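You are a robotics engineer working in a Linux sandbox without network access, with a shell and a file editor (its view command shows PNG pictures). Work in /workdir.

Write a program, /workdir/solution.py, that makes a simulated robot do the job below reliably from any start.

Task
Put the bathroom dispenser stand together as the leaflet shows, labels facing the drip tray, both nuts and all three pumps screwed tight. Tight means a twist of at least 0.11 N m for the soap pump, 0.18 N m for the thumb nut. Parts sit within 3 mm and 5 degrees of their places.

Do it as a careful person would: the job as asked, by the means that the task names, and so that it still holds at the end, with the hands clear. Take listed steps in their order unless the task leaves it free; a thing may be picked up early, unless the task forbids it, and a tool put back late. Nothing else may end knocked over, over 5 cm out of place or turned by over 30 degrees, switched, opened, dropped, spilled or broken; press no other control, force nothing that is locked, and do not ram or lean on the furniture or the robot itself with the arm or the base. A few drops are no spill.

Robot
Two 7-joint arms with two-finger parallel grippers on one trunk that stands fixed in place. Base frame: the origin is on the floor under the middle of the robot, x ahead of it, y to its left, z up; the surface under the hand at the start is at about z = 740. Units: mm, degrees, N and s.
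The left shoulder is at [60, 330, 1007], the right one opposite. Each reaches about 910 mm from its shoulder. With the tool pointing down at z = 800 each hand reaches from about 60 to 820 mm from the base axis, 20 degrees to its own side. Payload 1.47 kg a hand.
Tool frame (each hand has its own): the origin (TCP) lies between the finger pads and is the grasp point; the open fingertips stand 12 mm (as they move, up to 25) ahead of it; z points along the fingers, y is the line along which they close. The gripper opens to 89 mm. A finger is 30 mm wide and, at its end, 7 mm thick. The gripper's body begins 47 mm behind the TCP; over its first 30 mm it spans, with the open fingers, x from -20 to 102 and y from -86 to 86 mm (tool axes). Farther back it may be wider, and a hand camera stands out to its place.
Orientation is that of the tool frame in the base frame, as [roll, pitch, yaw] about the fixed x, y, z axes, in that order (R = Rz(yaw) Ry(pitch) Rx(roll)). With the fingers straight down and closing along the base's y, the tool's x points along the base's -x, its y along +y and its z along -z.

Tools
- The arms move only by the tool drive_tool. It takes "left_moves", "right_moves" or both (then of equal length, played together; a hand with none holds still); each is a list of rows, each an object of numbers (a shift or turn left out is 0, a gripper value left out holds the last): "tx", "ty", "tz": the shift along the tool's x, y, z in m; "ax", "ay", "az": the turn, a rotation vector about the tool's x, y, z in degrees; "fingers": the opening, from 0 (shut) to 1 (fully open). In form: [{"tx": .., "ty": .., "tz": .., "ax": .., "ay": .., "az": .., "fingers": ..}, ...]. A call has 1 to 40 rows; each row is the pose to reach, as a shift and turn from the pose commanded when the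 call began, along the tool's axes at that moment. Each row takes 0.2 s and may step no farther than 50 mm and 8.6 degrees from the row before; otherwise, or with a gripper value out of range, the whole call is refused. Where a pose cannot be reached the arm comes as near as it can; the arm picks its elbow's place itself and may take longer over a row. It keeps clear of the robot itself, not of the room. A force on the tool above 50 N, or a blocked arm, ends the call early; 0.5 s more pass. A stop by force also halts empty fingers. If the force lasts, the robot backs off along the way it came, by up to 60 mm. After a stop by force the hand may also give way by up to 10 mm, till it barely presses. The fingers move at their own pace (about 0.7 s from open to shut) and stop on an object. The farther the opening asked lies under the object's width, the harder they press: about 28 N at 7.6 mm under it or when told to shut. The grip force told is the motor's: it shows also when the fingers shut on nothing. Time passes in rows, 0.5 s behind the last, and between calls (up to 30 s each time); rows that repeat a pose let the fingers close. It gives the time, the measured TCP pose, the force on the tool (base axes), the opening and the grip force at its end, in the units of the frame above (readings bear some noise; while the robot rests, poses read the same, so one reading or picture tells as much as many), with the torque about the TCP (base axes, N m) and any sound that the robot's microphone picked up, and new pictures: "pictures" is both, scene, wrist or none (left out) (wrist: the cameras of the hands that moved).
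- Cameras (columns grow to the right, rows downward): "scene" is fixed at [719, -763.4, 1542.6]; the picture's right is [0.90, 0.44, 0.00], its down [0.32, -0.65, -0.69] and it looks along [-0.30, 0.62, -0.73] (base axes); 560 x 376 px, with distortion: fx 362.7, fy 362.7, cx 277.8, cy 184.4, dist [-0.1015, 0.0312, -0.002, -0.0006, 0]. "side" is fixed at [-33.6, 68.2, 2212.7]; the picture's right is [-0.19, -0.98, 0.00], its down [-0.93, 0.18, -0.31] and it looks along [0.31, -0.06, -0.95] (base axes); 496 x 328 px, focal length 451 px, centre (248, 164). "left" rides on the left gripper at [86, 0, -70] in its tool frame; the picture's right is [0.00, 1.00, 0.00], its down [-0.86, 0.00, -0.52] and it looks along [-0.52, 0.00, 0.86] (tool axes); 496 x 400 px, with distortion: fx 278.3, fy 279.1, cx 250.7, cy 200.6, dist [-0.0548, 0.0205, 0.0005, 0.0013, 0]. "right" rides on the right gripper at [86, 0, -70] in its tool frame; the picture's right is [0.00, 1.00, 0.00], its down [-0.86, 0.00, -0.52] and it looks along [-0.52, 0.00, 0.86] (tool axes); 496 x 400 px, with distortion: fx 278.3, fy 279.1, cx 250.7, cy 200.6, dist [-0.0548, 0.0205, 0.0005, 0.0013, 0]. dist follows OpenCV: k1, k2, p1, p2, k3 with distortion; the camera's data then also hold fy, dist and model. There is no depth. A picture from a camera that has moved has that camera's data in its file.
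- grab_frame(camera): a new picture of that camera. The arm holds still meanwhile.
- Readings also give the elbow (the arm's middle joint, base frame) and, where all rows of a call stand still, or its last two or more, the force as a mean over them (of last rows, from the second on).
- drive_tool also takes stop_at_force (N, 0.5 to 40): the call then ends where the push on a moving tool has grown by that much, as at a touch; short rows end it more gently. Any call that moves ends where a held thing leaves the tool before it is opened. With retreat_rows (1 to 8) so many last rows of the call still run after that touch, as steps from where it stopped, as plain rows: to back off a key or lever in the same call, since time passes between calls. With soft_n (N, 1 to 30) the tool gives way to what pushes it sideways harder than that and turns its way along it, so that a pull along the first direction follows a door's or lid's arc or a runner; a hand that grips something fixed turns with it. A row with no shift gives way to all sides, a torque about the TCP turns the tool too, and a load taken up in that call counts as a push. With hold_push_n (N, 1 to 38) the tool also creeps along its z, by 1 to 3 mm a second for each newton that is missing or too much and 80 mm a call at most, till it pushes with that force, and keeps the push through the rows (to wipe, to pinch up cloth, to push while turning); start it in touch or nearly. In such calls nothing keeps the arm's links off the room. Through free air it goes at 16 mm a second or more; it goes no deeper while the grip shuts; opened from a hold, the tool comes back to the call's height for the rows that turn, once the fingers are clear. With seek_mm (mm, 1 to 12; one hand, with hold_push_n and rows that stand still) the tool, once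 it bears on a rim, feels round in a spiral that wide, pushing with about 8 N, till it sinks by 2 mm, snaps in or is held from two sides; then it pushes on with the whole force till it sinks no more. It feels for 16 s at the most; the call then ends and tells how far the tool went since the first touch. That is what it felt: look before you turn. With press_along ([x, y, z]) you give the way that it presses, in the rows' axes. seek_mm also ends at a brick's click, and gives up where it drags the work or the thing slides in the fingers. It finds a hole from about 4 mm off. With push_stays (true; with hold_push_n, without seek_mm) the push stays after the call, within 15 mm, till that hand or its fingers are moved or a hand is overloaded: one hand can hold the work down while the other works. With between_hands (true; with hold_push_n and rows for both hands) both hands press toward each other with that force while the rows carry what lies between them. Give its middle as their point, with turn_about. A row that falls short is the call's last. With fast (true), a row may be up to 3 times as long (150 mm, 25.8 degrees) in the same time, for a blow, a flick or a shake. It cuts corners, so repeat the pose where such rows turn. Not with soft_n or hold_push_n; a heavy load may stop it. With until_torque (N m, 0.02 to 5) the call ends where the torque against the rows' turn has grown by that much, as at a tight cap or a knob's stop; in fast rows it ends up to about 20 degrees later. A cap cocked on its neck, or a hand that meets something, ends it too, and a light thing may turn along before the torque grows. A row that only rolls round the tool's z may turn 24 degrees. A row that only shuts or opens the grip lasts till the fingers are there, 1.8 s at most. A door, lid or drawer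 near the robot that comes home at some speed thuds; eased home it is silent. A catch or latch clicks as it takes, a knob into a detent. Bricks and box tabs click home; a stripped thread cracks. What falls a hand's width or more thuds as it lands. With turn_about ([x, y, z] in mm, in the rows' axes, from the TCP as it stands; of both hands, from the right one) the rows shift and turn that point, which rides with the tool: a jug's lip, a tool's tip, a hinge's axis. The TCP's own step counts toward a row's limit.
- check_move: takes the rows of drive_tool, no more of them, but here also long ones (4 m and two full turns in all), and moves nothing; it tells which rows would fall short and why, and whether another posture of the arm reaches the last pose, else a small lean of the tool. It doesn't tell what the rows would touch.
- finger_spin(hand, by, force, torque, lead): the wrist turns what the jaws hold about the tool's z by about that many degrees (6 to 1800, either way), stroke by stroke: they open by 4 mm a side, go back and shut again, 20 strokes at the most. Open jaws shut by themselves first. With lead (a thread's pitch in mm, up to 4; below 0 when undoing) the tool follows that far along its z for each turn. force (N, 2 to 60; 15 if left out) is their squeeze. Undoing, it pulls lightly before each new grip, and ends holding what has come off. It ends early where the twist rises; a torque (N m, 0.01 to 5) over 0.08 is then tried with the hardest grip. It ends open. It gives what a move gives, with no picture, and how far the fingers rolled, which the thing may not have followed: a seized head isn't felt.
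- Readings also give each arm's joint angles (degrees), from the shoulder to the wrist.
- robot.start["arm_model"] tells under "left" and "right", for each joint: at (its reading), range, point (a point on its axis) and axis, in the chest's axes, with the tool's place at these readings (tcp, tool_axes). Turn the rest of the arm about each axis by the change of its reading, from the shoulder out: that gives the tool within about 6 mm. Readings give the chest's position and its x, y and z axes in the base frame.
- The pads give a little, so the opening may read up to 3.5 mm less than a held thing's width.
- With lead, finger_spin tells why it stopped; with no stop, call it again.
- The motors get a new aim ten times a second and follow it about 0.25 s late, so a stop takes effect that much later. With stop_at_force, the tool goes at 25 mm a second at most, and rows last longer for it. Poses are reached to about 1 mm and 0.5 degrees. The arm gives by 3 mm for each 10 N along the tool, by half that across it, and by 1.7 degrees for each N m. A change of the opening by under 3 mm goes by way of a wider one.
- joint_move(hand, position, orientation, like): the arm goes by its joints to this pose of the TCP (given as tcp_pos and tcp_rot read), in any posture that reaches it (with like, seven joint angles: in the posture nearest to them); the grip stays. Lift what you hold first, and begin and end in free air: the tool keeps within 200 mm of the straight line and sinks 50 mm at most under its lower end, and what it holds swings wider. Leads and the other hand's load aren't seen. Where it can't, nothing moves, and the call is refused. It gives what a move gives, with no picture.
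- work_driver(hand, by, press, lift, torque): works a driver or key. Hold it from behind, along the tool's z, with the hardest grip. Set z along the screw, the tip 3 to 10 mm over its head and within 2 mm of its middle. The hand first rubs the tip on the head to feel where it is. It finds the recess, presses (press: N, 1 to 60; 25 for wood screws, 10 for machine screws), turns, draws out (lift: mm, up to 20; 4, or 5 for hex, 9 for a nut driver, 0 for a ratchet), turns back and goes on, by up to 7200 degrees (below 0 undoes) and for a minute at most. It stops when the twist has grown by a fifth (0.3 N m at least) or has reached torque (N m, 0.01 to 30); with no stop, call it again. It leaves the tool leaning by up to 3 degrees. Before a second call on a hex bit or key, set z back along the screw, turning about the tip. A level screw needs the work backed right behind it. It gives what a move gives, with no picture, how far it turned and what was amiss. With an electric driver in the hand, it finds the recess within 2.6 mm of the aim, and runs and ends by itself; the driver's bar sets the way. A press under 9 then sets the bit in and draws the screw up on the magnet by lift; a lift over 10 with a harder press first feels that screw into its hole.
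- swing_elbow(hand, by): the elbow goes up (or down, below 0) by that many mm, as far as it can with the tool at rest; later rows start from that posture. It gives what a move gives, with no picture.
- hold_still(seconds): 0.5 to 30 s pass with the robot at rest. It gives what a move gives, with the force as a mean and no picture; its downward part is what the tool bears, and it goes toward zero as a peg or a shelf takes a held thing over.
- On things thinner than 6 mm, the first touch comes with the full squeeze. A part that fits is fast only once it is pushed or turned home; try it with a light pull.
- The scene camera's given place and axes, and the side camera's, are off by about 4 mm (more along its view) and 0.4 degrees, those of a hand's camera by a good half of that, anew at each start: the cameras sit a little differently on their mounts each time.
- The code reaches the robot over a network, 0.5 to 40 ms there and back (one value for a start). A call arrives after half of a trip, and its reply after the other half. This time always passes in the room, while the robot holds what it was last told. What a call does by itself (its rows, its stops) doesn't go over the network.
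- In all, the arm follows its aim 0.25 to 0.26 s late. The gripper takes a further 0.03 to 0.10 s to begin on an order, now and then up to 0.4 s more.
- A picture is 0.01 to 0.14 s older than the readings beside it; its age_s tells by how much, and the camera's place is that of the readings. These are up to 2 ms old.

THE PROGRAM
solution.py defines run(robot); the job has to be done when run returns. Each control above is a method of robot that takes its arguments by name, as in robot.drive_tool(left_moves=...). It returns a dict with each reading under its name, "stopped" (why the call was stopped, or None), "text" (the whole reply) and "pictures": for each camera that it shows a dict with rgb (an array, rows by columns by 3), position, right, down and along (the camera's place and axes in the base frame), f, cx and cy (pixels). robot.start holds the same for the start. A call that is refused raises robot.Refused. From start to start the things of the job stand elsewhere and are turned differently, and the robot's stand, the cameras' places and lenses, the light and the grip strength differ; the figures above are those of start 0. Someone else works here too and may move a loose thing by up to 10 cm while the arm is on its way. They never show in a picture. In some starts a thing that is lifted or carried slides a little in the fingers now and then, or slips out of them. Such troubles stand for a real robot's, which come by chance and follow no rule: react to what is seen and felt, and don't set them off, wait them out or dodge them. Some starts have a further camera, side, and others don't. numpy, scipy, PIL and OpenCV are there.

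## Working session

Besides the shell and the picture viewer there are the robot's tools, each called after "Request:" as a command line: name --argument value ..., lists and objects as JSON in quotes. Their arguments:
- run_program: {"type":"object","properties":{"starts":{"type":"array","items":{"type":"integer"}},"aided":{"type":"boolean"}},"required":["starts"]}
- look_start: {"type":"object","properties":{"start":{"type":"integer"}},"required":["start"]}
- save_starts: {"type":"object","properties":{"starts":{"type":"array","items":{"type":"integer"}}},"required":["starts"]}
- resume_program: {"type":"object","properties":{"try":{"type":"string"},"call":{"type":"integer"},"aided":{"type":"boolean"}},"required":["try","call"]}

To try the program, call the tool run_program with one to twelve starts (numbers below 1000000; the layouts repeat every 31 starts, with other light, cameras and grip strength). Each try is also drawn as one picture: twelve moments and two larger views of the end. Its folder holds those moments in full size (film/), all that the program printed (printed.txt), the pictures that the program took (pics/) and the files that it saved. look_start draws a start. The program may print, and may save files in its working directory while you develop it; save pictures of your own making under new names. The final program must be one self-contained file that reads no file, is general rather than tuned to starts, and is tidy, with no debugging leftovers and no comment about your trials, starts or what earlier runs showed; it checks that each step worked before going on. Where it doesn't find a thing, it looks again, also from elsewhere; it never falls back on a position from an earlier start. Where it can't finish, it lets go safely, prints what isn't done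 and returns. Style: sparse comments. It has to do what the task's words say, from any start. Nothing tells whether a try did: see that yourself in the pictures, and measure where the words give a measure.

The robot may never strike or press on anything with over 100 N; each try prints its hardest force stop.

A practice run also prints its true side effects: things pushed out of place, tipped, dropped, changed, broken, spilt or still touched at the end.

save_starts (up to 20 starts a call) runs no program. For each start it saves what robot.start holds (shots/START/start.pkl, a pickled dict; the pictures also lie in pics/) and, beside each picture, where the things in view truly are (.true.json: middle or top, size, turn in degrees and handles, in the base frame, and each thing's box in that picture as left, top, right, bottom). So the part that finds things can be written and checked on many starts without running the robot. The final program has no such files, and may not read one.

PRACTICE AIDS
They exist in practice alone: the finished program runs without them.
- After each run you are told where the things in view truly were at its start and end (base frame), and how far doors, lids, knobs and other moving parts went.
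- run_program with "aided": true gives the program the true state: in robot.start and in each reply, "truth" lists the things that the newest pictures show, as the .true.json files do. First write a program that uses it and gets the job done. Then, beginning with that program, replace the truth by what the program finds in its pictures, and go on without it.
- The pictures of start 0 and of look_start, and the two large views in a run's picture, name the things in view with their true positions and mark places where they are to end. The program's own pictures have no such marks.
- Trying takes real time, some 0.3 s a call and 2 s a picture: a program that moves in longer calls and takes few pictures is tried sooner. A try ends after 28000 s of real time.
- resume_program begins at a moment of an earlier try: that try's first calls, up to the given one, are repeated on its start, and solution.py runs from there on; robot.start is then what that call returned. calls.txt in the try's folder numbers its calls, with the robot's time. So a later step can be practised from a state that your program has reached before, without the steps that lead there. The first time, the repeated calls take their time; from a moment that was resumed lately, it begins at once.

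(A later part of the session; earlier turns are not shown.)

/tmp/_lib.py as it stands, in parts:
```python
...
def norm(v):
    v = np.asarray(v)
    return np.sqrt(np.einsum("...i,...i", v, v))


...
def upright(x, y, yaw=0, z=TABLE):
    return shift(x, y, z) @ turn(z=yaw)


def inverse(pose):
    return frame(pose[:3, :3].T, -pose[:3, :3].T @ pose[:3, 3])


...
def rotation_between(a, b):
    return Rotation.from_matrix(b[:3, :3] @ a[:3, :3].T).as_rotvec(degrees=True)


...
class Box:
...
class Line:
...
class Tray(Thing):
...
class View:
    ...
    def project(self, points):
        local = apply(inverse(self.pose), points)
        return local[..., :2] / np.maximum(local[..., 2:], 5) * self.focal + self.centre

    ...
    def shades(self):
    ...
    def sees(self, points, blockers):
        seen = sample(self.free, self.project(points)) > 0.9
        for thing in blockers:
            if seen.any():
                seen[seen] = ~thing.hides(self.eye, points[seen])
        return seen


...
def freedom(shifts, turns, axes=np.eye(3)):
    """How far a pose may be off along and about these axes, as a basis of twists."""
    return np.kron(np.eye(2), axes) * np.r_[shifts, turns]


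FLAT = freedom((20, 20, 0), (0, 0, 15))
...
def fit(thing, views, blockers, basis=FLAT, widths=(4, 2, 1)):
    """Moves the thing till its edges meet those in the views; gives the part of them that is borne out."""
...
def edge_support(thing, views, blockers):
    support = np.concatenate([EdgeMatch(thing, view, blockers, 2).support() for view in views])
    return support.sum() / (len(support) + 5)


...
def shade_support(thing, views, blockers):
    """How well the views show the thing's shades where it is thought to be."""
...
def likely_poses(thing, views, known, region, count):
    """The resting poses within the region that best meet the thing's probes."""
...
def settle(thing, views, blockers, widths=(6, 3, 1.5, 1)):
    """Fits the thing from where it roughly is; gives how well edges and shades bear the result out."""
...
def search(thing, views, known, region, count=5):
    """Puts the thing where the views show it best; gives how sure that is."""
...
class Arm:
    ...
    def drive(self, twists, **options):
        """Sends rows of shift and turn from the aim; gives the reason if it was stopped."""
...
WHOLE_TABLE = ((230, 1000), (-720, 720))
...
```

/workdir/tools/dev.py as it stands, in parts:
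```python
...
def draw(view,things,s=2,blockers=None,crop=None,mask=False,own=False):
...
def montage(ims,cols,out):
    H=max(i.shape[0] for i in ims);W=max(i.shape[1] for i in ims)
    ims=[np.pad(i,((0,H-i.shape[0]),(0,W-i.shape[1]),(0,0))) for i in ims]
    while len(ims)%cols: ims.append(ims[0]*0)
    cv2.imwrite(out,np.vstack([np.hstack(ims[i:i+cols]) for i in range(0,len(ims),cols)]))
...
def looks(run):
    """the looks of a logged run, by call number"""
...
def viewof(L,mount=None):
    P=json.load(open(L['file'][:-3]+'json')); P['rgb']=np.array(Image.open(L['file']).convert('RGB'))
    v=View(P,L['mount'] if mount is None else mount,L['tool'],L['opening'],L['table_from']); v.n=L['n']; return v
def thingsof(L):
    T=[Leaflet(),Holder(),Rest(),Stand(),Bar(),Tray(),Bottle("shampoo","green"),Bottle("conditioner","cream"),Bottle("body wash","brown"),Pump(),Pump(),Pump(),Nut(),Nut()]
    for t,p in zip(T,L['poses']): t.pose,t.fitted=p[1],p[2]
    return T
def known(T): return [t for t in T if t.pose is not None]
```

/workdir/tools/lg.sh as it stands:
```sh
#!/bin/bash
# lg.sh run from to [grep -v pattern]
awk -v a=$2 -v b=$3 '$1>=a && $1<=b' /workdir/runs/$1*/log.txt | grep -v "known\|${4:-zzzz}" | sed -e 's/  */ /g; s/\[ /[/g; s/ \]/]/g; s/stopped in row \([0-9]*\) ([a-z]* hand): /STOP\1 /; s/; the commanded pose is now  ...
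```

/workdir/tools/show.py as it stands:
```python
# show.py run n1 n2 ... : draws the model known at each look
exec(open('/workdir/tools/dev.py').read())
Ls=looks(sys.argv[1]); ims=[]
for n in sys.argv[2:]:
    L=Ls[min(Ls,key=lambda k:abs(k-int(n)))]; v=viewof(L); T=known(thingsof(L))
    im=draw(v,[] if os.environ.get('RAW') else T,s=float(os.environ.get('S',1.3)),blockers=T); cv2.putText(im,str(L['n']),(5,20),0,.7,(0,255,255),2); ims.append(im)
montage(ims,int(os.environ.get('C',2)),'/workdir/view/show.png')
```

View /workdir/view/show.png

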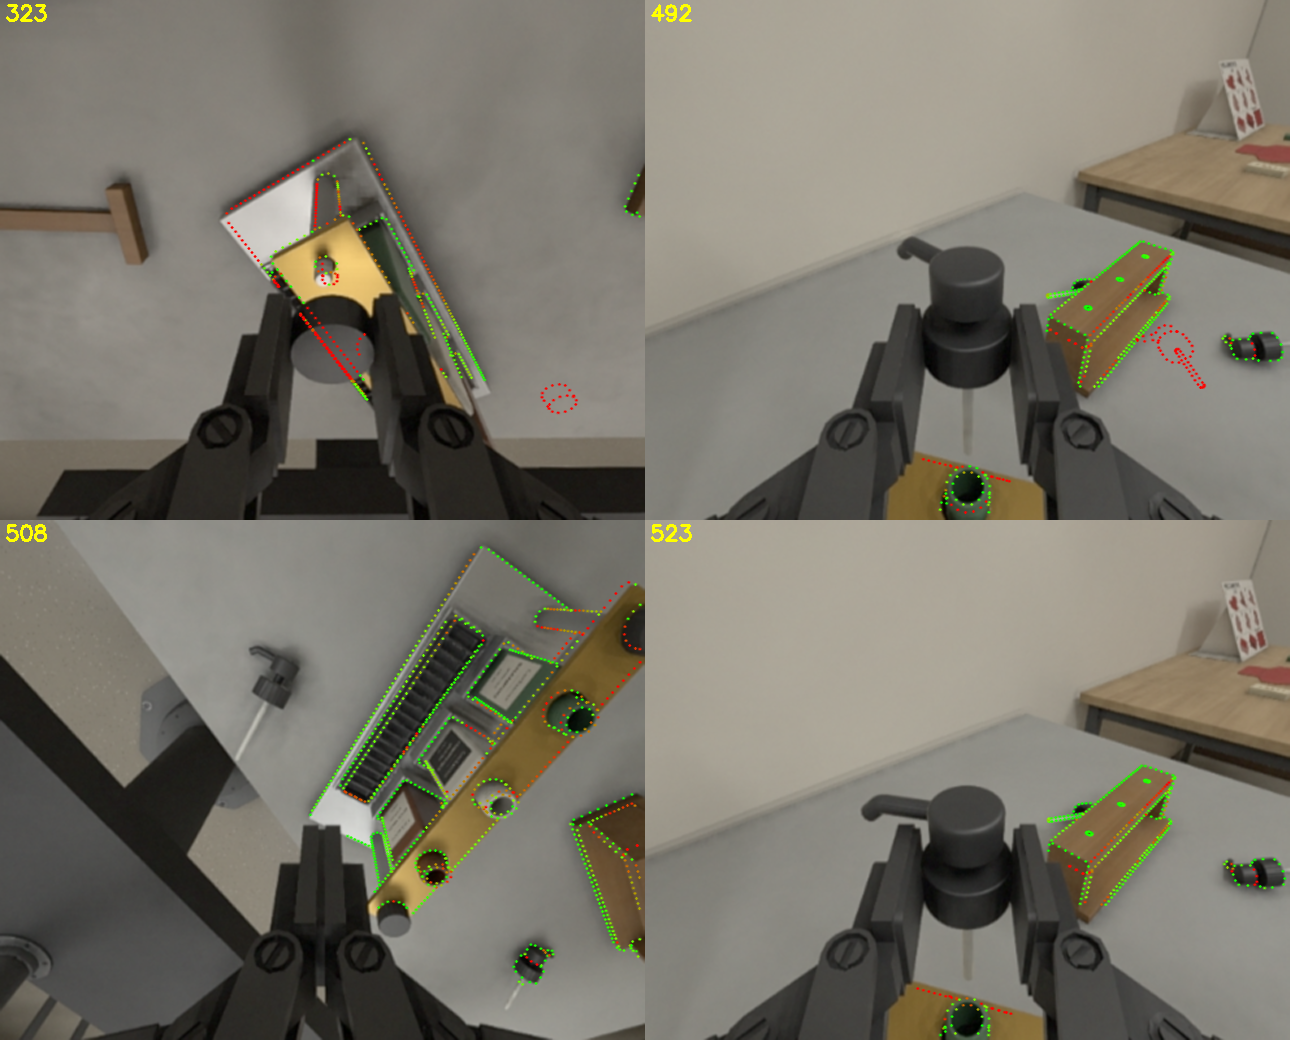

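```bash
cd /workdir; python3 - <<'E'
exec(open('/workdir/tools/dev.py').read())
Ls=looks('024_start13'); last=None
for n,L in Ls.items():
    for t in L['truth']:
        if 'holder' in t['name'] and (t['centre'],t['yaw'])!=last: last=(t['centre'],t['yaw']); print(n,last)
E
tools/lg.sh 024_start13 388 400 "support\|confirm\|look" | cut -c1-200;  tools/lg.sh 024_start0 19 79 "> \|look\|support" | cut -c1-150 | grep -v "search" | head -50
```

```text
4 ([652.0, -266.0, 779.0], -88.0)
492 ([653.0, -266.0, 779.0], -88.0)
600 ([641.0, -311.0, 779.0], -90.0)
 388 614.3 fit 0.61 thumb nut [636.9 70.7 862.9] yaw-41.7 | true [637.0, 71.0, 863.0] -39.0 0 err[-0.1 -0.3 -0.1]
 388 614.3 = sits True thumb nut [636.9 70.7 862.9] yaw-41.7 | true [637.0, 71.0, 863.0] -39.0 0 err[-0.1 -0.3 -0.1] 
 388 614.3 = fasten cpu4
 388 614.3 fasten 114.00
 388 614.3 bring thumb nut [852.4 -295.5 748.7] yaw0.0 | true [852.0, -296.0, 749.0] 108.0 0 err[0.4 0.5 -0.3]
 388 614.3 = plan_step thumb nut [852.4 -295.5 748.7] yaw0.0 | true [852.0, -296.0, 749.0] 108.0 0 err[0.4 0.5 -0.3] 
 389 621.6 > l d26 [11.9 594.2 -209.2 0.7 0.1 173.2] @[298.7 559.7 1150.3] q[-42 -26 -2 111 0 94 -3] F[-0.3 -0.5 -0.2] T[0.02, -0.02, 0.02] w0.1
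 390 625.8 > r d17 [235.9 -510.3 312.1 18.3 26.1 -68.3] @[808.4 -320.5 836.3] q[-10 49 11 78 16 30 -46] F[0.3 1 0.1] T[-0.05, 0.01, 0.0] w40.2
 391 625.8 take thumb nut [852 -295.6 748.7] yaw0.0 | true [852.0, -296.0, 749.0] 108.0 0 err[0 0.4 -0.3] pick(right w26.3 at[-11.2 -6.5 32.9] z[0.4 0.2 -0.9] lift[0 0 45])
 392 629.3 > r d3 [-0.5 0.2 69.7 0 0 0] {f6} @[838.8 -303.7 776.6] q[-7 62 10 64 14 30 -45] F[0.1 0.3 0] T[0.01, -0.02, -0.02] w40.2
 393 630.0 > r d1 [0.3 -0.4 4.5 0 0 0] {f6} @[841.6 -302.7 774] q[-6 63 10 63 14 30 -44] F[0.1 -0.2 -0.8] T[0.02, 0.03, 0.03] w40.2
 394 630.7 > r d1 [-0.9 -1 0.8 0 0 0] {f6} @[840.6 -301.8 771.7] q[-6 63 10 63 14 30 -44] F[1.4 -0.6 0.4] T[0.02, 0.01, 0.0] w40.2
 395 631.7 > r d1 [0 0 0 0 0 0] @[840.6 -301.8 771.7] q[-6 63 10 63 14 30 -44] F[-0.1 0.6 0.2] T[0.03, -0.02, -0.02] w26.2
 396 634.0 > r d2 [22.5 0 -39 0 0 0] {f14} @[841.1 -302.8 815.9] q[-7 58 10 64 14 33 -43] F[-0.6 0.8 -0.3] T[-0.01, -0.01, -0.02] w26.2
 396 634.0 = take thumb nut [852 -295.6 748.7] yaw0.0 | true [852.0, -296.0, 749.0] 108.0 0 err[0 0.4 -0.3] 
 396 634.0 put thumb nut [852 -295.6 748.7] yaw0.0 | true [852.0, -296.0, 749.0] 108.0 0 err[0 0.4 -0.3] grasp([-11.2 -6.5 32.9] z[0.43, 0.25, -0.87]) place([532.7 -139.5 740] base=None)
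 397 637.2 > r d13 [-173.9 -282.6 -81.9 30 0 -52] @[532.9 -154.7 801] q[-24 24 38 126 29 32 -105] F[0 -0.3 -0.1] T[0.01, -0.01, -0.01] w26.2
 398 637.2 best_fit 0.83 
 398 637.2 = in_hand grasp([-13.4 -7.9 27.9] z[0.49, 0.28, -0.83]) thumb nut [532.9 -140.7 780.7] yaw59.9 tilt4.5 | true [533.0, -141.0, 778.0] 168.0 0 err[-0.1 0.3 2.7] 
 399 638.2 > r d2 [-6.3 0.2 5 0.1 4.3 0] @[533.4 -157.1 793.4] q[-28 27 40 126 33 32 -111] F[0.2 0.1 -0.2] T[0.0, -0.02, 0.02] w26.2
 399 638.2 lower grasp([-13.4 -7.9 27.9] z[0.49, 0.28, -0.83]) place([532.7 -139.5 740] base=None) False
 400 639.6 > r d1 [-11.3 0 16.5 0 0 0] {f6} @[533.5 -157.7 772.4] q[-28 31 39 126 32 29 -112] F[0.5 0.2 0] T[0.02, 0.01, -0.01] w26.2
 19 29.8 = spot True leaflet [786.1 249.4 834.4] yaw-80.7 tilt60.0 cpu5
 19 29.8 = spot True pump holder [529.2 -356.5 779] yaw89.9 cpu2
 19 29.8 = spot True lock bar [443 299 757] yaw108.7 | true [442.0, 298.0, 757.0] -71.0 0 err[1 1 0] 
 19 29.8 = spot True drip tray [402.6 -344.1 748] yaw80.2 | true [405.0, -347.0, 748.0] -100.0 0 err[-2.4 2.9 0] 
 19 29.8 = spot True stand [569.4 -114.2 803] yaw-164.2 | true [570.0, -117.0, 803.0] -164.0 0 err[-0.6 2.8 0] cpu7
 19 29.8 = spot True shampoo [447.7 69.4 798.5] yaw53.7 | true [448.0, 69.0, 798.0] 142.0 0 err[-0.3 0.4 0.5] cpu3
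 19 29.8 = spot False conditioner None cpu5
 19 29.8 = spot True body wash [322.5 4.9 798.5] yaw35.1 | true [322.0, 4.0, 798.0] 33.0 0 err[0.5 0.9 0.5] cpu3
 19 29.8 = spot True soap pump [690 -329.3 759.1] yaw-157.9 tilt102.9 | true [692.0, -329.0, 758.0] -159.0 102 err[-2 -0.3 1.1] cpu10
 19 29.8 = spot True soap pump [448.6 -364.8 754.1] yaw-16.7 tilt90.7 | true [451.0, -365.0, 752.0] -16.0 90 err[-2.4 0.2 2.1] cpu10
 19 29.8 = spot True soap pump [381.5 -110.3 764.2] yaw-1.7 tilt96.2 | true [386.0, -110.0, 758.0] -139.0 102 err[-4.5 -0.3 6.2] cpu9
 19 29.8 = spot True thumb nut [745.6 -365.2 748.7] yaw0.0 | true [746.0, -365.0, 749.0] 141.0 0 err[-0.4 -0.2 -0.3] 
 19 29.8 = spot True thumb nut [388.8 -489.7 748.7] yaw0.0 | true [389.0, -489.0, 749.0] -35.0 0 err[-0.2 -0.7 -0.3] 
 32 86.5 hunt conditioner None
 38 99.6 = spot False conditioner None cpu2
 38 99.6 = spot False conditioner None 
 38 99.6 = spot False conditioner None 
 38 99.6 = spot False conditioner None 
 46 118.3 = spot False conditioner None cpu4
 46 118.3 = spot False conditioner None 
 46 118.3 = spot False conditioner None 
 46 118.3 = spot False conditioner None cpu3
 46 118.3 = spot False conditioner None 
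 46 118.3 = spot False conditioner None 
 46 118.3 = spot False conditioner None 
 50 139.3 = spot False conditioner None 
 50 139.3 = spot False conditioner None 
 58 163.4 = spot False conditioner None cpu3
 58 163.4 = spot False conditioner None 
 58 163.4 = spot False conditioner None 
 58 163.4 = spot False conditioner None 
 58 163.4 = spot False conditioner None 
 58 163.4 = spot False conditioner None 
 58 163.4 = spot False conditioner None 
 64 184.6 = spot False conditioner None 
 64 184.6 = spot False conditioner None 
 64 184.6 = spot False conditioner None 
 64 184.6 = spot False conditioner None 
 70 204.6 = spot False conditioner None 
 70 204.6 = spot False conditioner None 
 70 204.6 = spot False conditioner None 
 70 204.6 = spot False conditioner None 
 79 231.5 = spot True conditioner [325.4 187.3 798.5] yaw-23.9 | true [325.0, 187.0, 798.0] 67.0 0 err[0.4 0.3 0.5] cpu3
 79 231.5 = hunt conditioner [325.4 187.3 798.5] yaw-23.9 | true [325.0, 187.0, 798.0] 67.0 0 err[0.4 0.3 0.5] cpu52
 79 231.5 = get_bearings cpu122
 79 231.5 mounts [[0.79, -2.32, -2.8, -0.06, 0.23, 0.05], [0.56, 0.17, -1.34, -0.16, -0.06, -0.17]] [[306.7803038147196, 743.5846556859808], [-487.672
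 79 231.5 draw_stand_near
 79 231.5 = draw_stand_near 
 79 231.5 mounts [[0.79, -2.32, -2.8, -0.06, 0.23, 0.05], [0.56, 0.17, -1.34, -0.16, -0.06, -0.17]] [[306.7803038147196, 743.5846556859808], [-487.672
 79 231.5 install drip tray [404.2 -346.9 748] yaw79.9 | true [405.0, -347.0, 748.0] -100.0 0 err[-0.8 0.1 0]
```

```bash
cd /workdir; tools/lg.sh 024_start13 589 601 "support\|confirm\|plan_step" | cut -c1-200; python3 - <<'E'
exec(open('/workdir/tools/dev.py').read())
Ls=looks('024_start0'); ims=[]
T=thingsof(Ls[81]) if 81 in Ls else thingsof(Ls[min(k for k in Ls if k>79)])
b=T[7]; V=[viewof(Ls[n]) for n in (4,13,15,17,19)]
print([ (v.n, v.sees(b.corners,()).mean()) for v in V])
for v in V:
    if v.sees(b.corners,()).any():
        print(v.n,edge_support(b,[v],known(T)),shade_support(b,[v],known(T)))
        ims+= [draw(v,[b],2,known(T),crop=(b.middle,130)), cv2.cvtColor(cv2.getRectSubPix(cv2.resize((v.shades['cream']*255).astype(np.uint8),None,fx=2,fy=2),(260,260),tuple(map(float,v.project(b.middle)*2))),cv2.COLOR_GRAY2BGR), cv2.cvtColor(cv2.getRectSubPix(cv2.resize((v.shades['white']*255).astype(np.uint8),None,fx=2,fy=2),(260,260),tuple(map(float,v.project(b.middle)*2))),cv2.COLOR_GRAY2BGR)]
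montage(ims,3,'/workdir/view/a.png')
V=[viewof(Ls[n]) for n in (4,6,8,10,13,15,17,19)]
K=[t for t in known(T) if t is not b and T.index(t)<7]
for p in likely_poses(b,V,K,WHOLE_TABLE,8):
    b.pose=p; sh=[v for v in V if v.sees(b.corners,()).any()]; print(p[:2,3],settle(b,sh,K),edge_support(b,sh,K),shade_support(b,sh,K),b.middle)
E
```

```text
 589 1008.7 > r d10 [304.7 38.5 -163.7 9.5 14.7 28.6] @[478.7 -394.5 940.6] q[-52 -11 37 132 21 56 92] F[-1 -0.6 -0.6] T[-0.02, -0.04, 0.0] w31.1
 590 1008.7 look right [427.8 -480.1 994.2]
 591 1012.9 > r d13 [-32.1 -32.7 6.2 -17 0 -88.4] @[524.3 -382.4 940.9] q[-45 11 39 109 -2 72 25] F[-0.4 0.4 -0.4] T[0.01, -0.01, -0.02] w31.1
 592 1012.9 look right [609.8 -433.6 994.3]
 593 1016.4 > r d14 [-29.4 -76.1 20.2 -28.4 -11.8 -85.6] @[532.8 -299.1 927.8] q[-31 25 52 101 -35 87 -29] F[0.4 0.3 0] T[0.04, -0.01, 0.01] w31.1
 594 1016.4 look right [589.2 -204.5 953.4]
 595 1019.6 > r d13 [-68.5 -76.1 33.2 -39.3 0 -81] @[429.9 -327.4 927.2] q[-21 -34 29 160 2 29 -145] F[0.4 -0.1 0.4] T[0.01, 0.02, -0.01] w31.1
 596 1019.6 look right [335.4 -271.4 953.8]
 596 1019.6 search 0 
 596 1019.6 = spot False soap pump None cpu2
 596 1019.6 search 0 
 596 1019.6 = spot False soap pump None 
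 596 1019.6 search 0.11 
 596 1019.6 = spot False soap pump None 
 596 1019.6 search 0.30 
 596 1019.6 = spot False soap pump None 
 596 1019.6 search 0.08 
 596 1019.6 = spot False soap pump None cpu2
 596 1019.6 search 0.09 
 596 1019.6 = spot False soap pump None cpu3
 596 1019.6 search 0 
 596 1019.6 = spot False soap pump None 
 597 1034.7 > r d8 [-146.1 225.2 70.8 13.1 0 27] @[682.5 -213.7 929.7] q[-14 39 47 84 -56 75 -75] F[0.8 -0.2 0] T[0.0, 0.02, -0.01] w31.1
 598 1034.7 look right [629.3 -117.4 955.5]
 599 1038.4 > r d14 [-109.3 -114.9 101.3 -12.9 67.6 62.8] @[656.9 -391.3 898.8] q[-77 54 70 108 0 38 -83] F[-2 4 22.5] T[0.1, 0.23, -0.05] w31.1
 600 1038.4 look right [658.8 -390.4 1011.8]
 600 1038.4 search 0.18 
 600 1038.4 = spot False soap pump None cpu3
 600 1038.4 search 0.18 
 600 1038.4 = spot False soap pump None cpu3
 600 1038.4 !! hunt the soap pump is nowhere to be seen
 600 1038.4 !! recover the soap pump is nowhere to be seen
 601 1048.5 > r d16 [-7.6 -224.9 -414.7 -42.6 -35.7 93.1] @[301.8 -558.9 1148.1] q[-152 43 138 110 -28 104 28] F[0.6 -0.3 -0.6] T[-0.04, 0.03, 0.02] w31.1
[(4, np.float64(0.125)), (13, np.float64(0.2)), (15, np.float64(0.0)), (17, np.float64(0.0)), (19, np.float64(1.0))]
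4 0.26633713819789484 0.43274534
13 0.4121964448149211 0.47307643
19 0.44639907454464417 0.6857439
[ 965. -529.] 0.14359425942236498 0.15177749122069126 0.89507496 [ 968.43 -603.88  761.6 ]
[ 962. -497.] 0.1072007483459861 0.11216648323033138 0.91341776 [ 968.58 -440.51  761.6 ]
[ 965. -544.] 0.14419155161715924 0.15199350986626436 0.8999731 [ 968.33 -610.83  761.6 ]
[ 943.06 -708.3 ] 0.06549549870913395 0.06896342176544847 0.90195584 [ 966.63 -659.01  761.6 ]
[ 959. -589.] 0.22418105264116173 0.23758733713233016 0.89033043 [ 973.82 -650.57  761.6 ]
[ 943.06 -723.3 ] 0.05667058379473939 0.05958931071418093 0.9044377 [ 966.83 -667.04  761.6 ]
[ 962. -476.] 0.1022307346638841 0.1071387394690354 0.91047895 [ 968.76 -419.58  761.6 ]
[ 858. -708.] 0.10898627200432436 0.11692884204155284 0.86876094 [ 902.84 -713.43  761.6 ]
```

View /workdir/view/a.png

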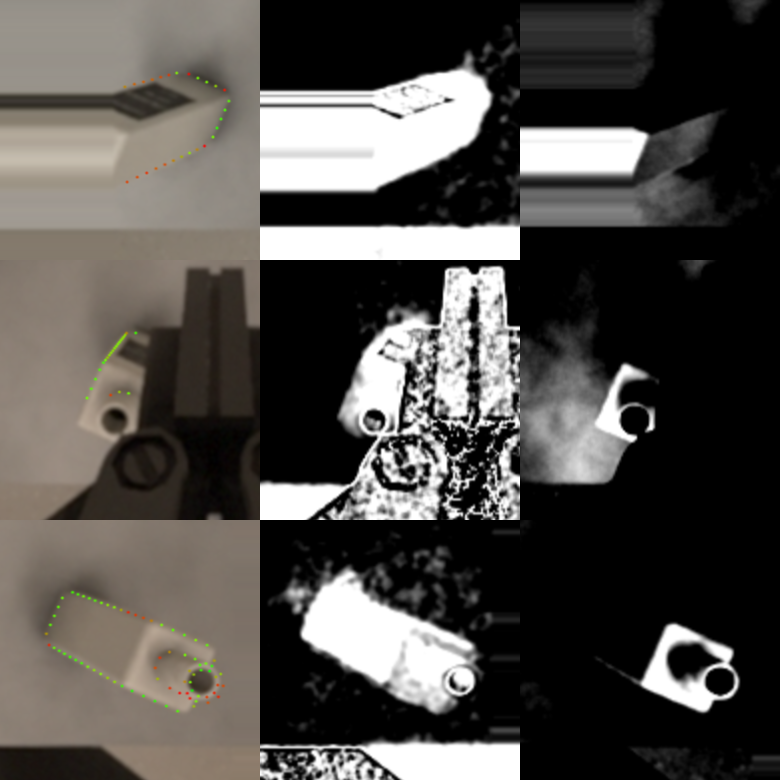

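```bash
cd /workdir; tools/lg.sh 024_start13 548 566 "support\|confirm\|plan_step\|best_fit\|search" | cut -c1-180 | tail -32
```

```text
 548 897.6 > r d11 [-250 -0.1 0 0 0 0] {f6} @[576.7 52.6 881.8] q[68 64 -15 68 -70 94 129] F[-0.7 0 0.6] T[-0.01, 0.01, -0.03] w31.8 STOP5  changed by as much as was asked; the com
 549 898.6 > r d1 [0 0 0 0 0 0] @[576.6 52.5 881.6] q[68 64 -15 68 -69 94 129] F[-0.2 0.4 -0.2] T[-0.01, -0.01, -0.01] w45.1
 550 901.5 > r d3 [60 0.4 0.2 0 0 0] {f10} @[576.2 53.6 941.4] q[70 57 -16 71 -70 94 125] F[-0.8 0.3 -0.5] T[0.0, -0.01, -0.01] w45.1
 550 901.5 hunt soap pump None
 551 903.9 > r d7 [-21.9 45.2 -178 14.2 -35.8 -4.2] @[415.7 147.8 921] q[72 34 0 89 -54 79 123] F[0.6 -0.1 -0.4] T[0.0, -0.01, -0.02] w31.4
 552 903.9 look right [409.5 149.3 1033.9]
 552 903.9 = spot False soap pump None 
 553 906.9 > r d3 [-19.7 0 56.7 0 0 0] @[446.2 130.4 871.5] q[69 37 -2 92 -56 72 126] F[0.7 0.3 0.3] T[0.01, 0.02, 0.01] w31.4
 554 906.9 look right [439.8 131.9 984.4]
 555 909.6 > r d9 [141.3 -5.2 69.3 -15.1 -48.8 27] @[569.7 65.7 944.9] q[35 38 6 68 -8 75 102] F[0.1 1 0.2] T[0.0, 0.01, 0.0] w31.4
 556 909.6 look right [609.3 -6.6 1022.3]
 557 912.9 > r d13 [10.4 10.4 0.8 6.5 0 -89.8] @[566.4 49.1 944.6] q[21 32 22 81 -13 66 14] F[0 0.3 0.1] T[0.0, -0.02, -0.01] w31.4
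 558 912.9 look right [638.5 88.7 1022.1]
 558 912.9 = spot False soap pump None cpu4
 559 918.9 > r d8 [-222.3 72.5 -132.4 -9.2 26.4 28.9] @[402.9 -129 1059.8] q[16 -38 19 144 -7 46 37] F[0 0.1 -0.6] T[0.0, -0.03, 0.0] w31.4
 560 918.9 look right [441 -130.8 1166.2]
 561 921.1 > r d8 [222.5 -0.1 134.4 0 0 0] @[663.9 -127 1060] q[5 11 18 100 -21 42 34] F[0.8 1.1 0.7] T[0.03, -0.01, 0.02] w31.4
 562 921.1 look right [702.2 -129.3 1166.3]
 563 924.1 > r d8 [0 300 0 0 0 0] @[664.8 -427.8 1059] q[-18 5 8 108 8 37 -16] F[0.6 0 -0.7] T[0.01, 0.0, -0.01] w31.1
 564 924.1 look right [703.5 -429.8 1165.2]
 565 926.1 > r d7 [-222.5 10 -134.4 0 0 0] @[403.1 -441 1060.6] q[-23 -46 -1 151 16 48 -31] F[0.9 -0.5 0.2] T[0.04, -0.04, 0.04] w31.1
 566 926.1 look right [440.8 -442.9 1167.2]
```

```bash
cd /workdir; tools/lg.sh 024_start13 19 60 "support\|> \|plan_step\|best_fit\|search\|look" | grep "tray\|lower" | cut -c1-180 | head -14; C=3 S=1 python3 tools/show.py 024_start29 10 34 41; cp view/show.png view/a.png;  C=3 S=1 python3 tools/show.py 024_start13 35 42 52; python3 -c "
import cv2,numpy as np
cv2.imwrite('/workdir/view/a.png',np.vstack([cv2.imread('/workdir/view/a.png'),cv2.imread('/workdir/view/show.png')]))"
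```

```text
 19 31.7 = spot True drip tray [472.4 -200.8 748] yaw87.3 | true [476.0, -202.0, 748.0] -92.0 0 err[-3.6 1.2 0] 
 32 85.2 install drip tray [474.9 -201.4 748] yaw87.8 | true [476.0, -202.0, 748.0] -92.0 0 err[-1.1 0.6 0]
 32 85.2 bring drip tray [474.9 -201.4 748] yaw87.8 | true [476.0, -202.0, 748.0] -92.0 0 err[-1.1 0.6 0]
 35 102.3 = confirm True drip tray [475.2 -201.4 748] yaw87.7 | true [476.0, -202.0, 748.0] -92.0 0 err[-0.8 0.6 0] 
 35 102.3 take drip tray [475.2 -201.4 748] yaw87.7 | true [476.0, -202.0, 748.0] -92.0 0 err[-0.8 0.6 0] pick(left w34 at[0 0 33.4] z[0 0 -1] lift[0 0 45])
 39 110.5 = take drip tray [475.2 -201.4 748] yaw87.7 | true [476.0, -202.0, 748.0] -92.0 0 err[-0.8 0.6 0] 
 39 110.5 put drip tray [475.2 -201.4 748] yaw87.7 | true [476.0, -202.0, 748.0] -92.0 0 err[-0.8 0.6 0] grasp([0 0 33.4] z[0.0, 0.0, -1.0]) place([501.3 51.8 752] base=stand)
 41 114.0 = in_hand grasp([-1.6 -0.6 32] z[0.01, 0.02, -1.0]) drip tray [502.9 52.5 800.8] yaw31.2 tilt1.5 | true [502.0, 52.0, 800.0] -149.0 0 err[0.9 0.5 0.8] 
 42 115.0 lower grasp([-1.6 -0.6 32] z[0.01, 0.02, -1.0]) place([502.9 52.8 752] base=stand) False
 58 127.8 = lower False 
 60 128.7 = in_hand grasp([-2.1 0.5 29.3] z[0.04, -0.01, -1.0]) drip tray [502.9 52.5 798.7] yaw29.3 tilt2.1 | true [501.0, 52.0, 795.0] -151.0 1 err[1.9 0.5 3.7] 
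```

View /workdir/view/a.png

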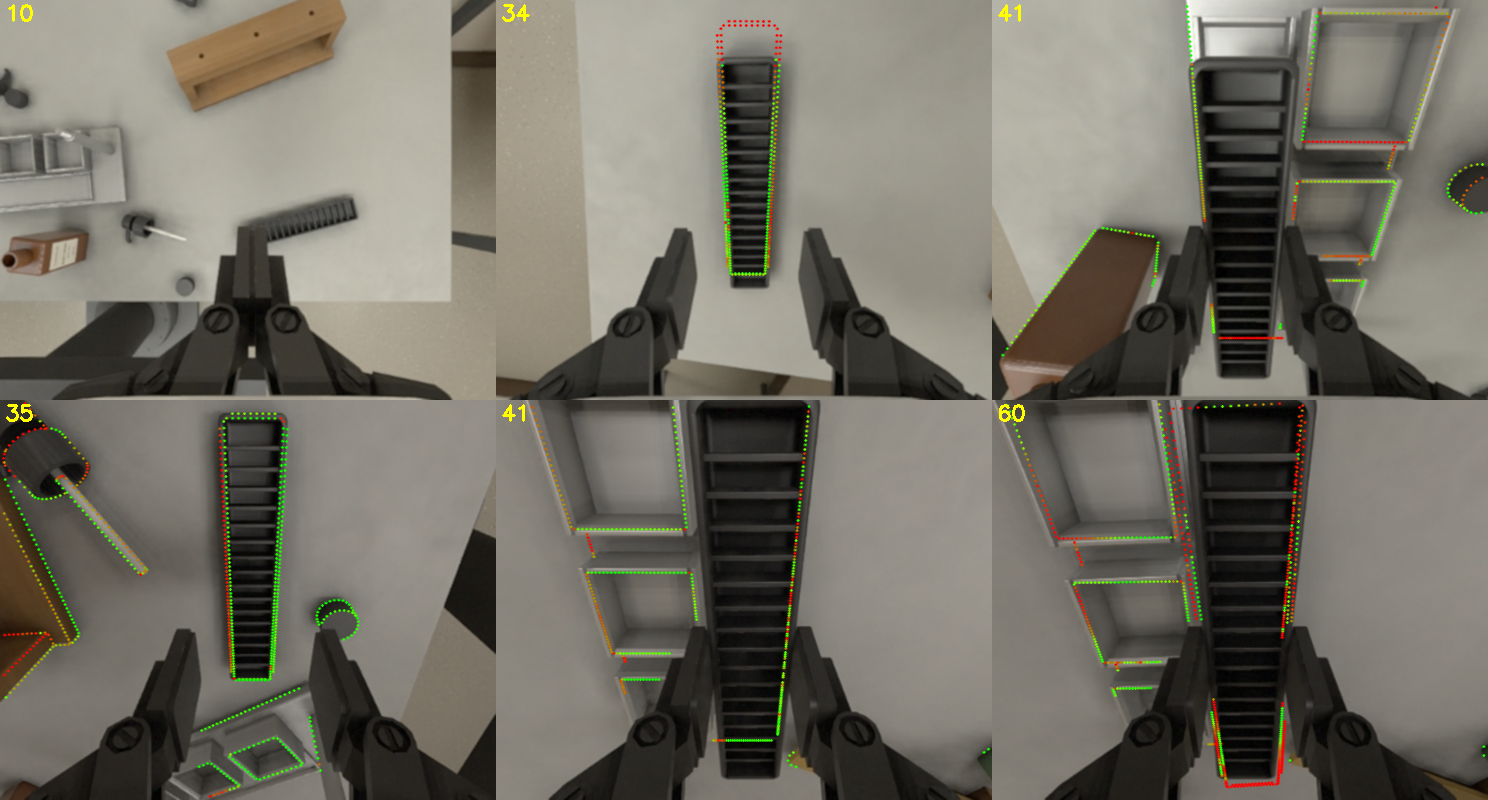

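```bash
cd /workdir; tools/lg.sh 024_start13 42 59 "support\|plan_step\|best_fit\|search" | cut -c1-150 | tail -12; tools/lg.sh 024_start13 100 169 "support\|plan_step\|best_fit\|search\|> " | cut -c1-170 | grep "lower\|in_hand\|sits" | tail -12; python3 - <<'E'
exec(open('/workdir/tools/dev.py').read())
L=looks('024_start29'); v=viewof(L[41]); ims=[]
im=draw(v,[],4); ims.append(im[160:560,680:1380])
L=looks('024_start13'); v=viewof(L[35]); im=draw(v,[],4); ims.append(im[0:400,680:1380])
L=looks('024_start0'); n=min(k for k in L if k>119); v=viewof(L[n]); 
montage([np.clip(i*1.6,0,255).astype(np.uint8) for i in ims],2,'/workdir/view/a.png')
E
```

```text
 49 120.8 > l d1 [-1.1 0 3.6 0.2 -0.2 -0.1] {f6} @[502.3 50.9 797.1] q[-3 30 38 114 -27 45 -100] F[-0.4 0.4 -0.3] T[-0.01, -0.04, -0.02] w34.0
 50 121.5 > l d1 [0.2 0.8 1.1 0 0 0] {f6} @[501.9 52.3 795.6] q[-3 30 38 115 -27 45 -100] F[-0.2 0.4 -0.5] T[-0.02, 0.0, -0.03] w34.0
 51 122.2 > l d1 [0.5 -0.6 -0.4 0 0 0] {f6} @[501.1 51.8 795.6] q[-3 30 38 115 -27 45 -100] F[0.1 0.6 0.4] T[0.03, 0.01, -0.04] w34.0
 52 123.0 > l d1 [-0.5 -0.6 -0.4 0 0 0] {f6} @[501.8 50.9 796.6] q[-3 30 38 114 -27 45 -100] F[0.1 -0.4 -0.7] T[-0.02, 0.04, 0.03] w34.0
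 53 123.7 > l d1 [-0.3 0.5 0.6 0 0 0] {f6} @[502 52.2 795.4] q[-3 30 38 115 -27 45 -100] F[-0.2 0.1 -1.1] T[0.05, 0.02, -0.01] w34.0
 54 124.4 > l d1 [0.5 -0.5 -0.6 0 0 0] {f6} @[502 52.1 795.5] q[-3 30 38 115 -27 45 -100] F[0 0.1 -1] T[0.01, 0.0, 0.0] w34.0
 55 125.1 > l d1 [0.5 -0.4 -0.5 0 0 0] {f6} @[501.4 50.9 796.8] q[-3 30 38 114 -27 45 -100] F[-0.1 -0.6 -0.3] T[0.04, -0.01, 0.02] w34.0
 56 125.8 > l d1 [-0.7 0.7 4.1 0 0 0] {f6} @[500.5 51.6 791.7] q[-2 30 38 115 -28 44 -100] F[-0.9 -0.4 -0.1] T[-0.02, -0.04, 0.0] w34.0
 57 126.6 > l d1 [-1.1 -0.7 -0.3 0 0 0] {f6} @[502.1 51.4 792.4] q[-2 30 38 114 -28 45 -100] F[1.1 0.2 -0.4] T[0.02, -0.04, -0.01] w34.0
 58 127.8 > l d4 [0.1 -0.2 11 0 0 0] {f6} @[502.5 50.7 791.1] q[-2 30 37 114 -28 44 -100] F[0.6 0.1 -0.2] T[-0.02, 0.04, 0.0] w34.0 STOP3  changed by 
 58 127.8 = lower False 
 59 128.7 > l d2 [-0.2 1.5 -28.9 -0.1 0 -0.1] @[501.6 51.8 820.1] q[-4 27 40 114 -25 48 -102] F[0 -0.7 -1.2] T[-0.02, 0.02, -0.01] w34.0
 104 205.9 = lower False 
 107 209.8 = in_hand grasp([-4.5 1.6 28.7] z[0.13, 0.0, -0.99]) drip tray [414.9 136.8 775.7] yaw30.3 tilt4.0 | true [411.0, 136.0, 772.0] -149.0 2 err[3.9 0.8 3.7] 
 108 210.9 lower grasp([-4.5 1.6 28.7] z[0.13, 0.0, -0.99]) place([412.7 130.5 740] base=None) False
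 112 215.0 = lower True 
 131 243.9 = in_hand grasp([-1 -0.8 33.4] z[0.03, 0.03, -1.0]) drip tray [500.6 53.9 798.8] yaw30.7 tilt1.6 | true [499.0, 53.0, 798.0] -149.0 0 err[1.6 0.9 0.8] 
 132 245.2 lower grasp([-1 -0.8 33.4] z[0.03, 0.03, -1.0]) place([501.5 51 752] base=stand) False
 145 255.7 = lower False 
 147 256.6 = in_hand grasp([-2 -0.8 33.7] z[0.03, 0.03, -1.0]) drip tray [502.4 51.9 795.1] yaw31.0 tilt0.2 | true [500.0, 50.0, 794.0] -149.0 2 err[2.4 1.9 1.1] 
 147 256.6 lower grasp([-2 -0.8 33.7] z[0.03, 0.03, -1.0]) place([502.1 51.1 752] base=stand) True
 166 271.7 = lower True 
 168 273.8 sits drip tray [502.1 51.1 760] yaw31.0 | true [500.0, 50.0, 794.0] -149.0 2 err[2.1 1.1 -34]
 169 273.8 = sits True drip tray [502.9 52.2 760] yaw30.6 | true [502.0, 51.0, 760.0] -149.0 0 err[0.9 1.2 0] 
```

View /workdir/view/a.png

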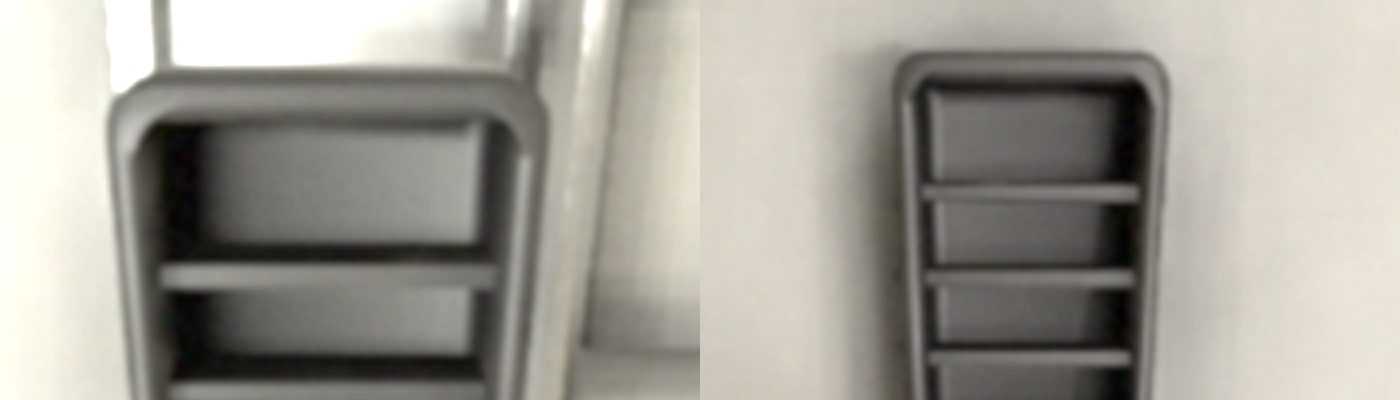

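```bash
cd /workdir; cat > /tmp/t3.py <<'E'
exec(open('/workdir/tools/dev.py').read())
D=[]
for r in ('024_start29','024_start0','024_start13'):
    for n,L in looks(r).items():
        tr=[t for t in L['truth'] if 'tray' in t['name']]
        if not tr or n<33: continue
        tr=tr[0]; T=thingsof(L)
        if tr['tilt']>0.5: continue
        v=viewof(L); P=upright(*tr['centre'][:2],tr['yaw'],tr['centre'][2]-8)
        if norm(v.eye-P[:3,3])<230 and not T[5].fitted: D.append((r[4:],n,L['held']==5,v,P,T))
print([(d[0],d[1],d[2]) for d in D])
for name,sol,marks in [('now',[Box(90,17,(0,16),tone=-1,fillet=5)],Tray.marks),('nopatch',[Box(90,17,(0,16),tone=-1,fillet=5)],[]),('f4',[Box(90,17,(0,16),tone=-1,fillet=4)],[]),('f3',[Box(90,17,(0,16),tone=-1,fillet=3)],[]),
    ('sides',[Box(90,17,(0,16),tone=-1,fillet=4)],[Line((-82,s*14.5,15.5),(82,s*14.5,15.5),(0,s,0),-1) for s in(-1,1)])]:
    Tray.solids=sol; Tray.marks=marks; E=[]
    for r,n,held,v,P,T in D:
        t=T[5]; t.pose=P
        s=fit(t,[v],known(T),freedom((6,.3,5),(1,6,.5),v.tool[:3,:3]) if held else FLAT,(6,3,1.5,1))
        d=inverse(P)@t.pose; a=v.tool[:3,:3].T@(t.pose-P)[:3,3]
        E.append(np.r_[held,s,a,v.tool[:3,:3].T@rotation_between(P,t.pose)])
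    E=np.array(E); print(name)
    for h in (0,1): print('  ',h,E[E[:,0]==h].mean(0)[1:],E[E[:,0]==h].std(0)[1:])
E
python3 /tmp/t3.py
```

```text
[('start29', 34, False), ('start29', 41, True), ('start29', 108, False), ('start29', 116, True), ('start0', 82, False), ('start0', 88, True), ('start13', 35, False), ('start13', 41, True), ('start13', 125, False), ('start13', 131, True), ('start13', 169, False)]
now
   0 [ 0.66 -0.73 -0.01  0.01  0.   -0.    0.1 ] [0.04 0.59 0.58 0.02 0.   0.   0.26]
   1 [ 0.64 -0.15 -0.27 -1.29 -0.38  0.85  0.19] [0.07 0.44 0.11 0.45 1.32 0.11 0.24]
nopatch
   0 [ 0.6  -1.07  0.14  0.01 -0.    0.    0.11] [0.12 0.82 0.88 0.02 0.   0.   0.63]
   1 [ 0.76 -0.7  -0.29  0.7  -0.51 -0.86  0.11] [0.07 0.97 0.12 2.99 0.18 2.48 0.17]
f4
   0 [ 0.64 -1.28  0.4   0.02  0.   -0.    0.13] [0.1  1.11 0.39 0.04 0.01 0.01 0.36]
   1 [ 0.78 -0.78 -0.29  1.46 -0.55 -1.1   0.12] [0.07 1.   0.11 3.08 0.2  2.5  0.16]
f3
   0 [ 0.66 -1.08  0.36  0.01  0.   -0.    0.14] [0.09 0.85 0.39 0.02 0.01 0.01 0.35]
   1 [ 0.77 -1.75 -0.28  2.38 -0.57 -1.12  0.12] [0.08 1.4  0.11 2.93 0.21 2.65 0.16]
sides
   0 [ 0.68 -1.27  0.    0.02  0.   -0.    0.1 ] [0.05 1.12 0.53 0.04 0.01 0.01 0.29]
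   1 [ 0.71 -1.54 -0.26 -0.91 -0.5   1.03  0.21] [0.11 1.88 0.1  0.66 1.1  0.39 0.23]
```

```bash
cd /workdir; python3 - <<'E'
import re,glob,numpy as np
R=[]
for f in glob.glob('runs/024_*/log.txt'):
    last={}; prevz={}
    for l in open(f):
        m=re.search(r'> (.) drive(\d+) \[([^\]]*)\](.*)@\[([^\]]*)\] q\[([^\]]*)\]',l)
        if not m: continue
        h=m[1]; c=np.array(m[3].split(),float); p=np.array(m[5].split(),float); q=np.array(m[6].split(),float)
        if h in last and m[2]=='1' and 'stop_at' in m[4] and 'stopped' not in l:
            R.append((np.linalg.norm(c[:3]),np.linalg.norm(p-last[h]),np.linalg.norm(c[3:])))
        last[h]=p
R=np.array(R); R=R[R[:,2]<0.05]
for a,b in [(0,.6),(.6,.8),(.8,1),(1,1.3),(1.3,1.7),(1.7,2.5),(2.5,4),(4,6),(6,30)]:
    s=R[(R[:,0]>=a)&(R[:,0]<b)]
    if len(s): print(a,b,len(s),s[:,0].mean().round(2),s[:,1].mean().round(2),s[:,1].std().round(2))
E
```

```text
0 0.6 13 0.55 0.93 0.66
0.6 0.8 38 0.71 0.95 0.56
0.8 1 46 0.9 1.32 0.46
1 1.3 34 1.11 1.6 0.37
1.3 1.7 35 1.45 2.0 0.69
1.7 2.5 12 1.91 2.31 0.42
2.5 4 22 3.23 3.29 0.86
4 6 33 4.84 4.88 1.12
6 30 22 18.82 18.93 3.73
```

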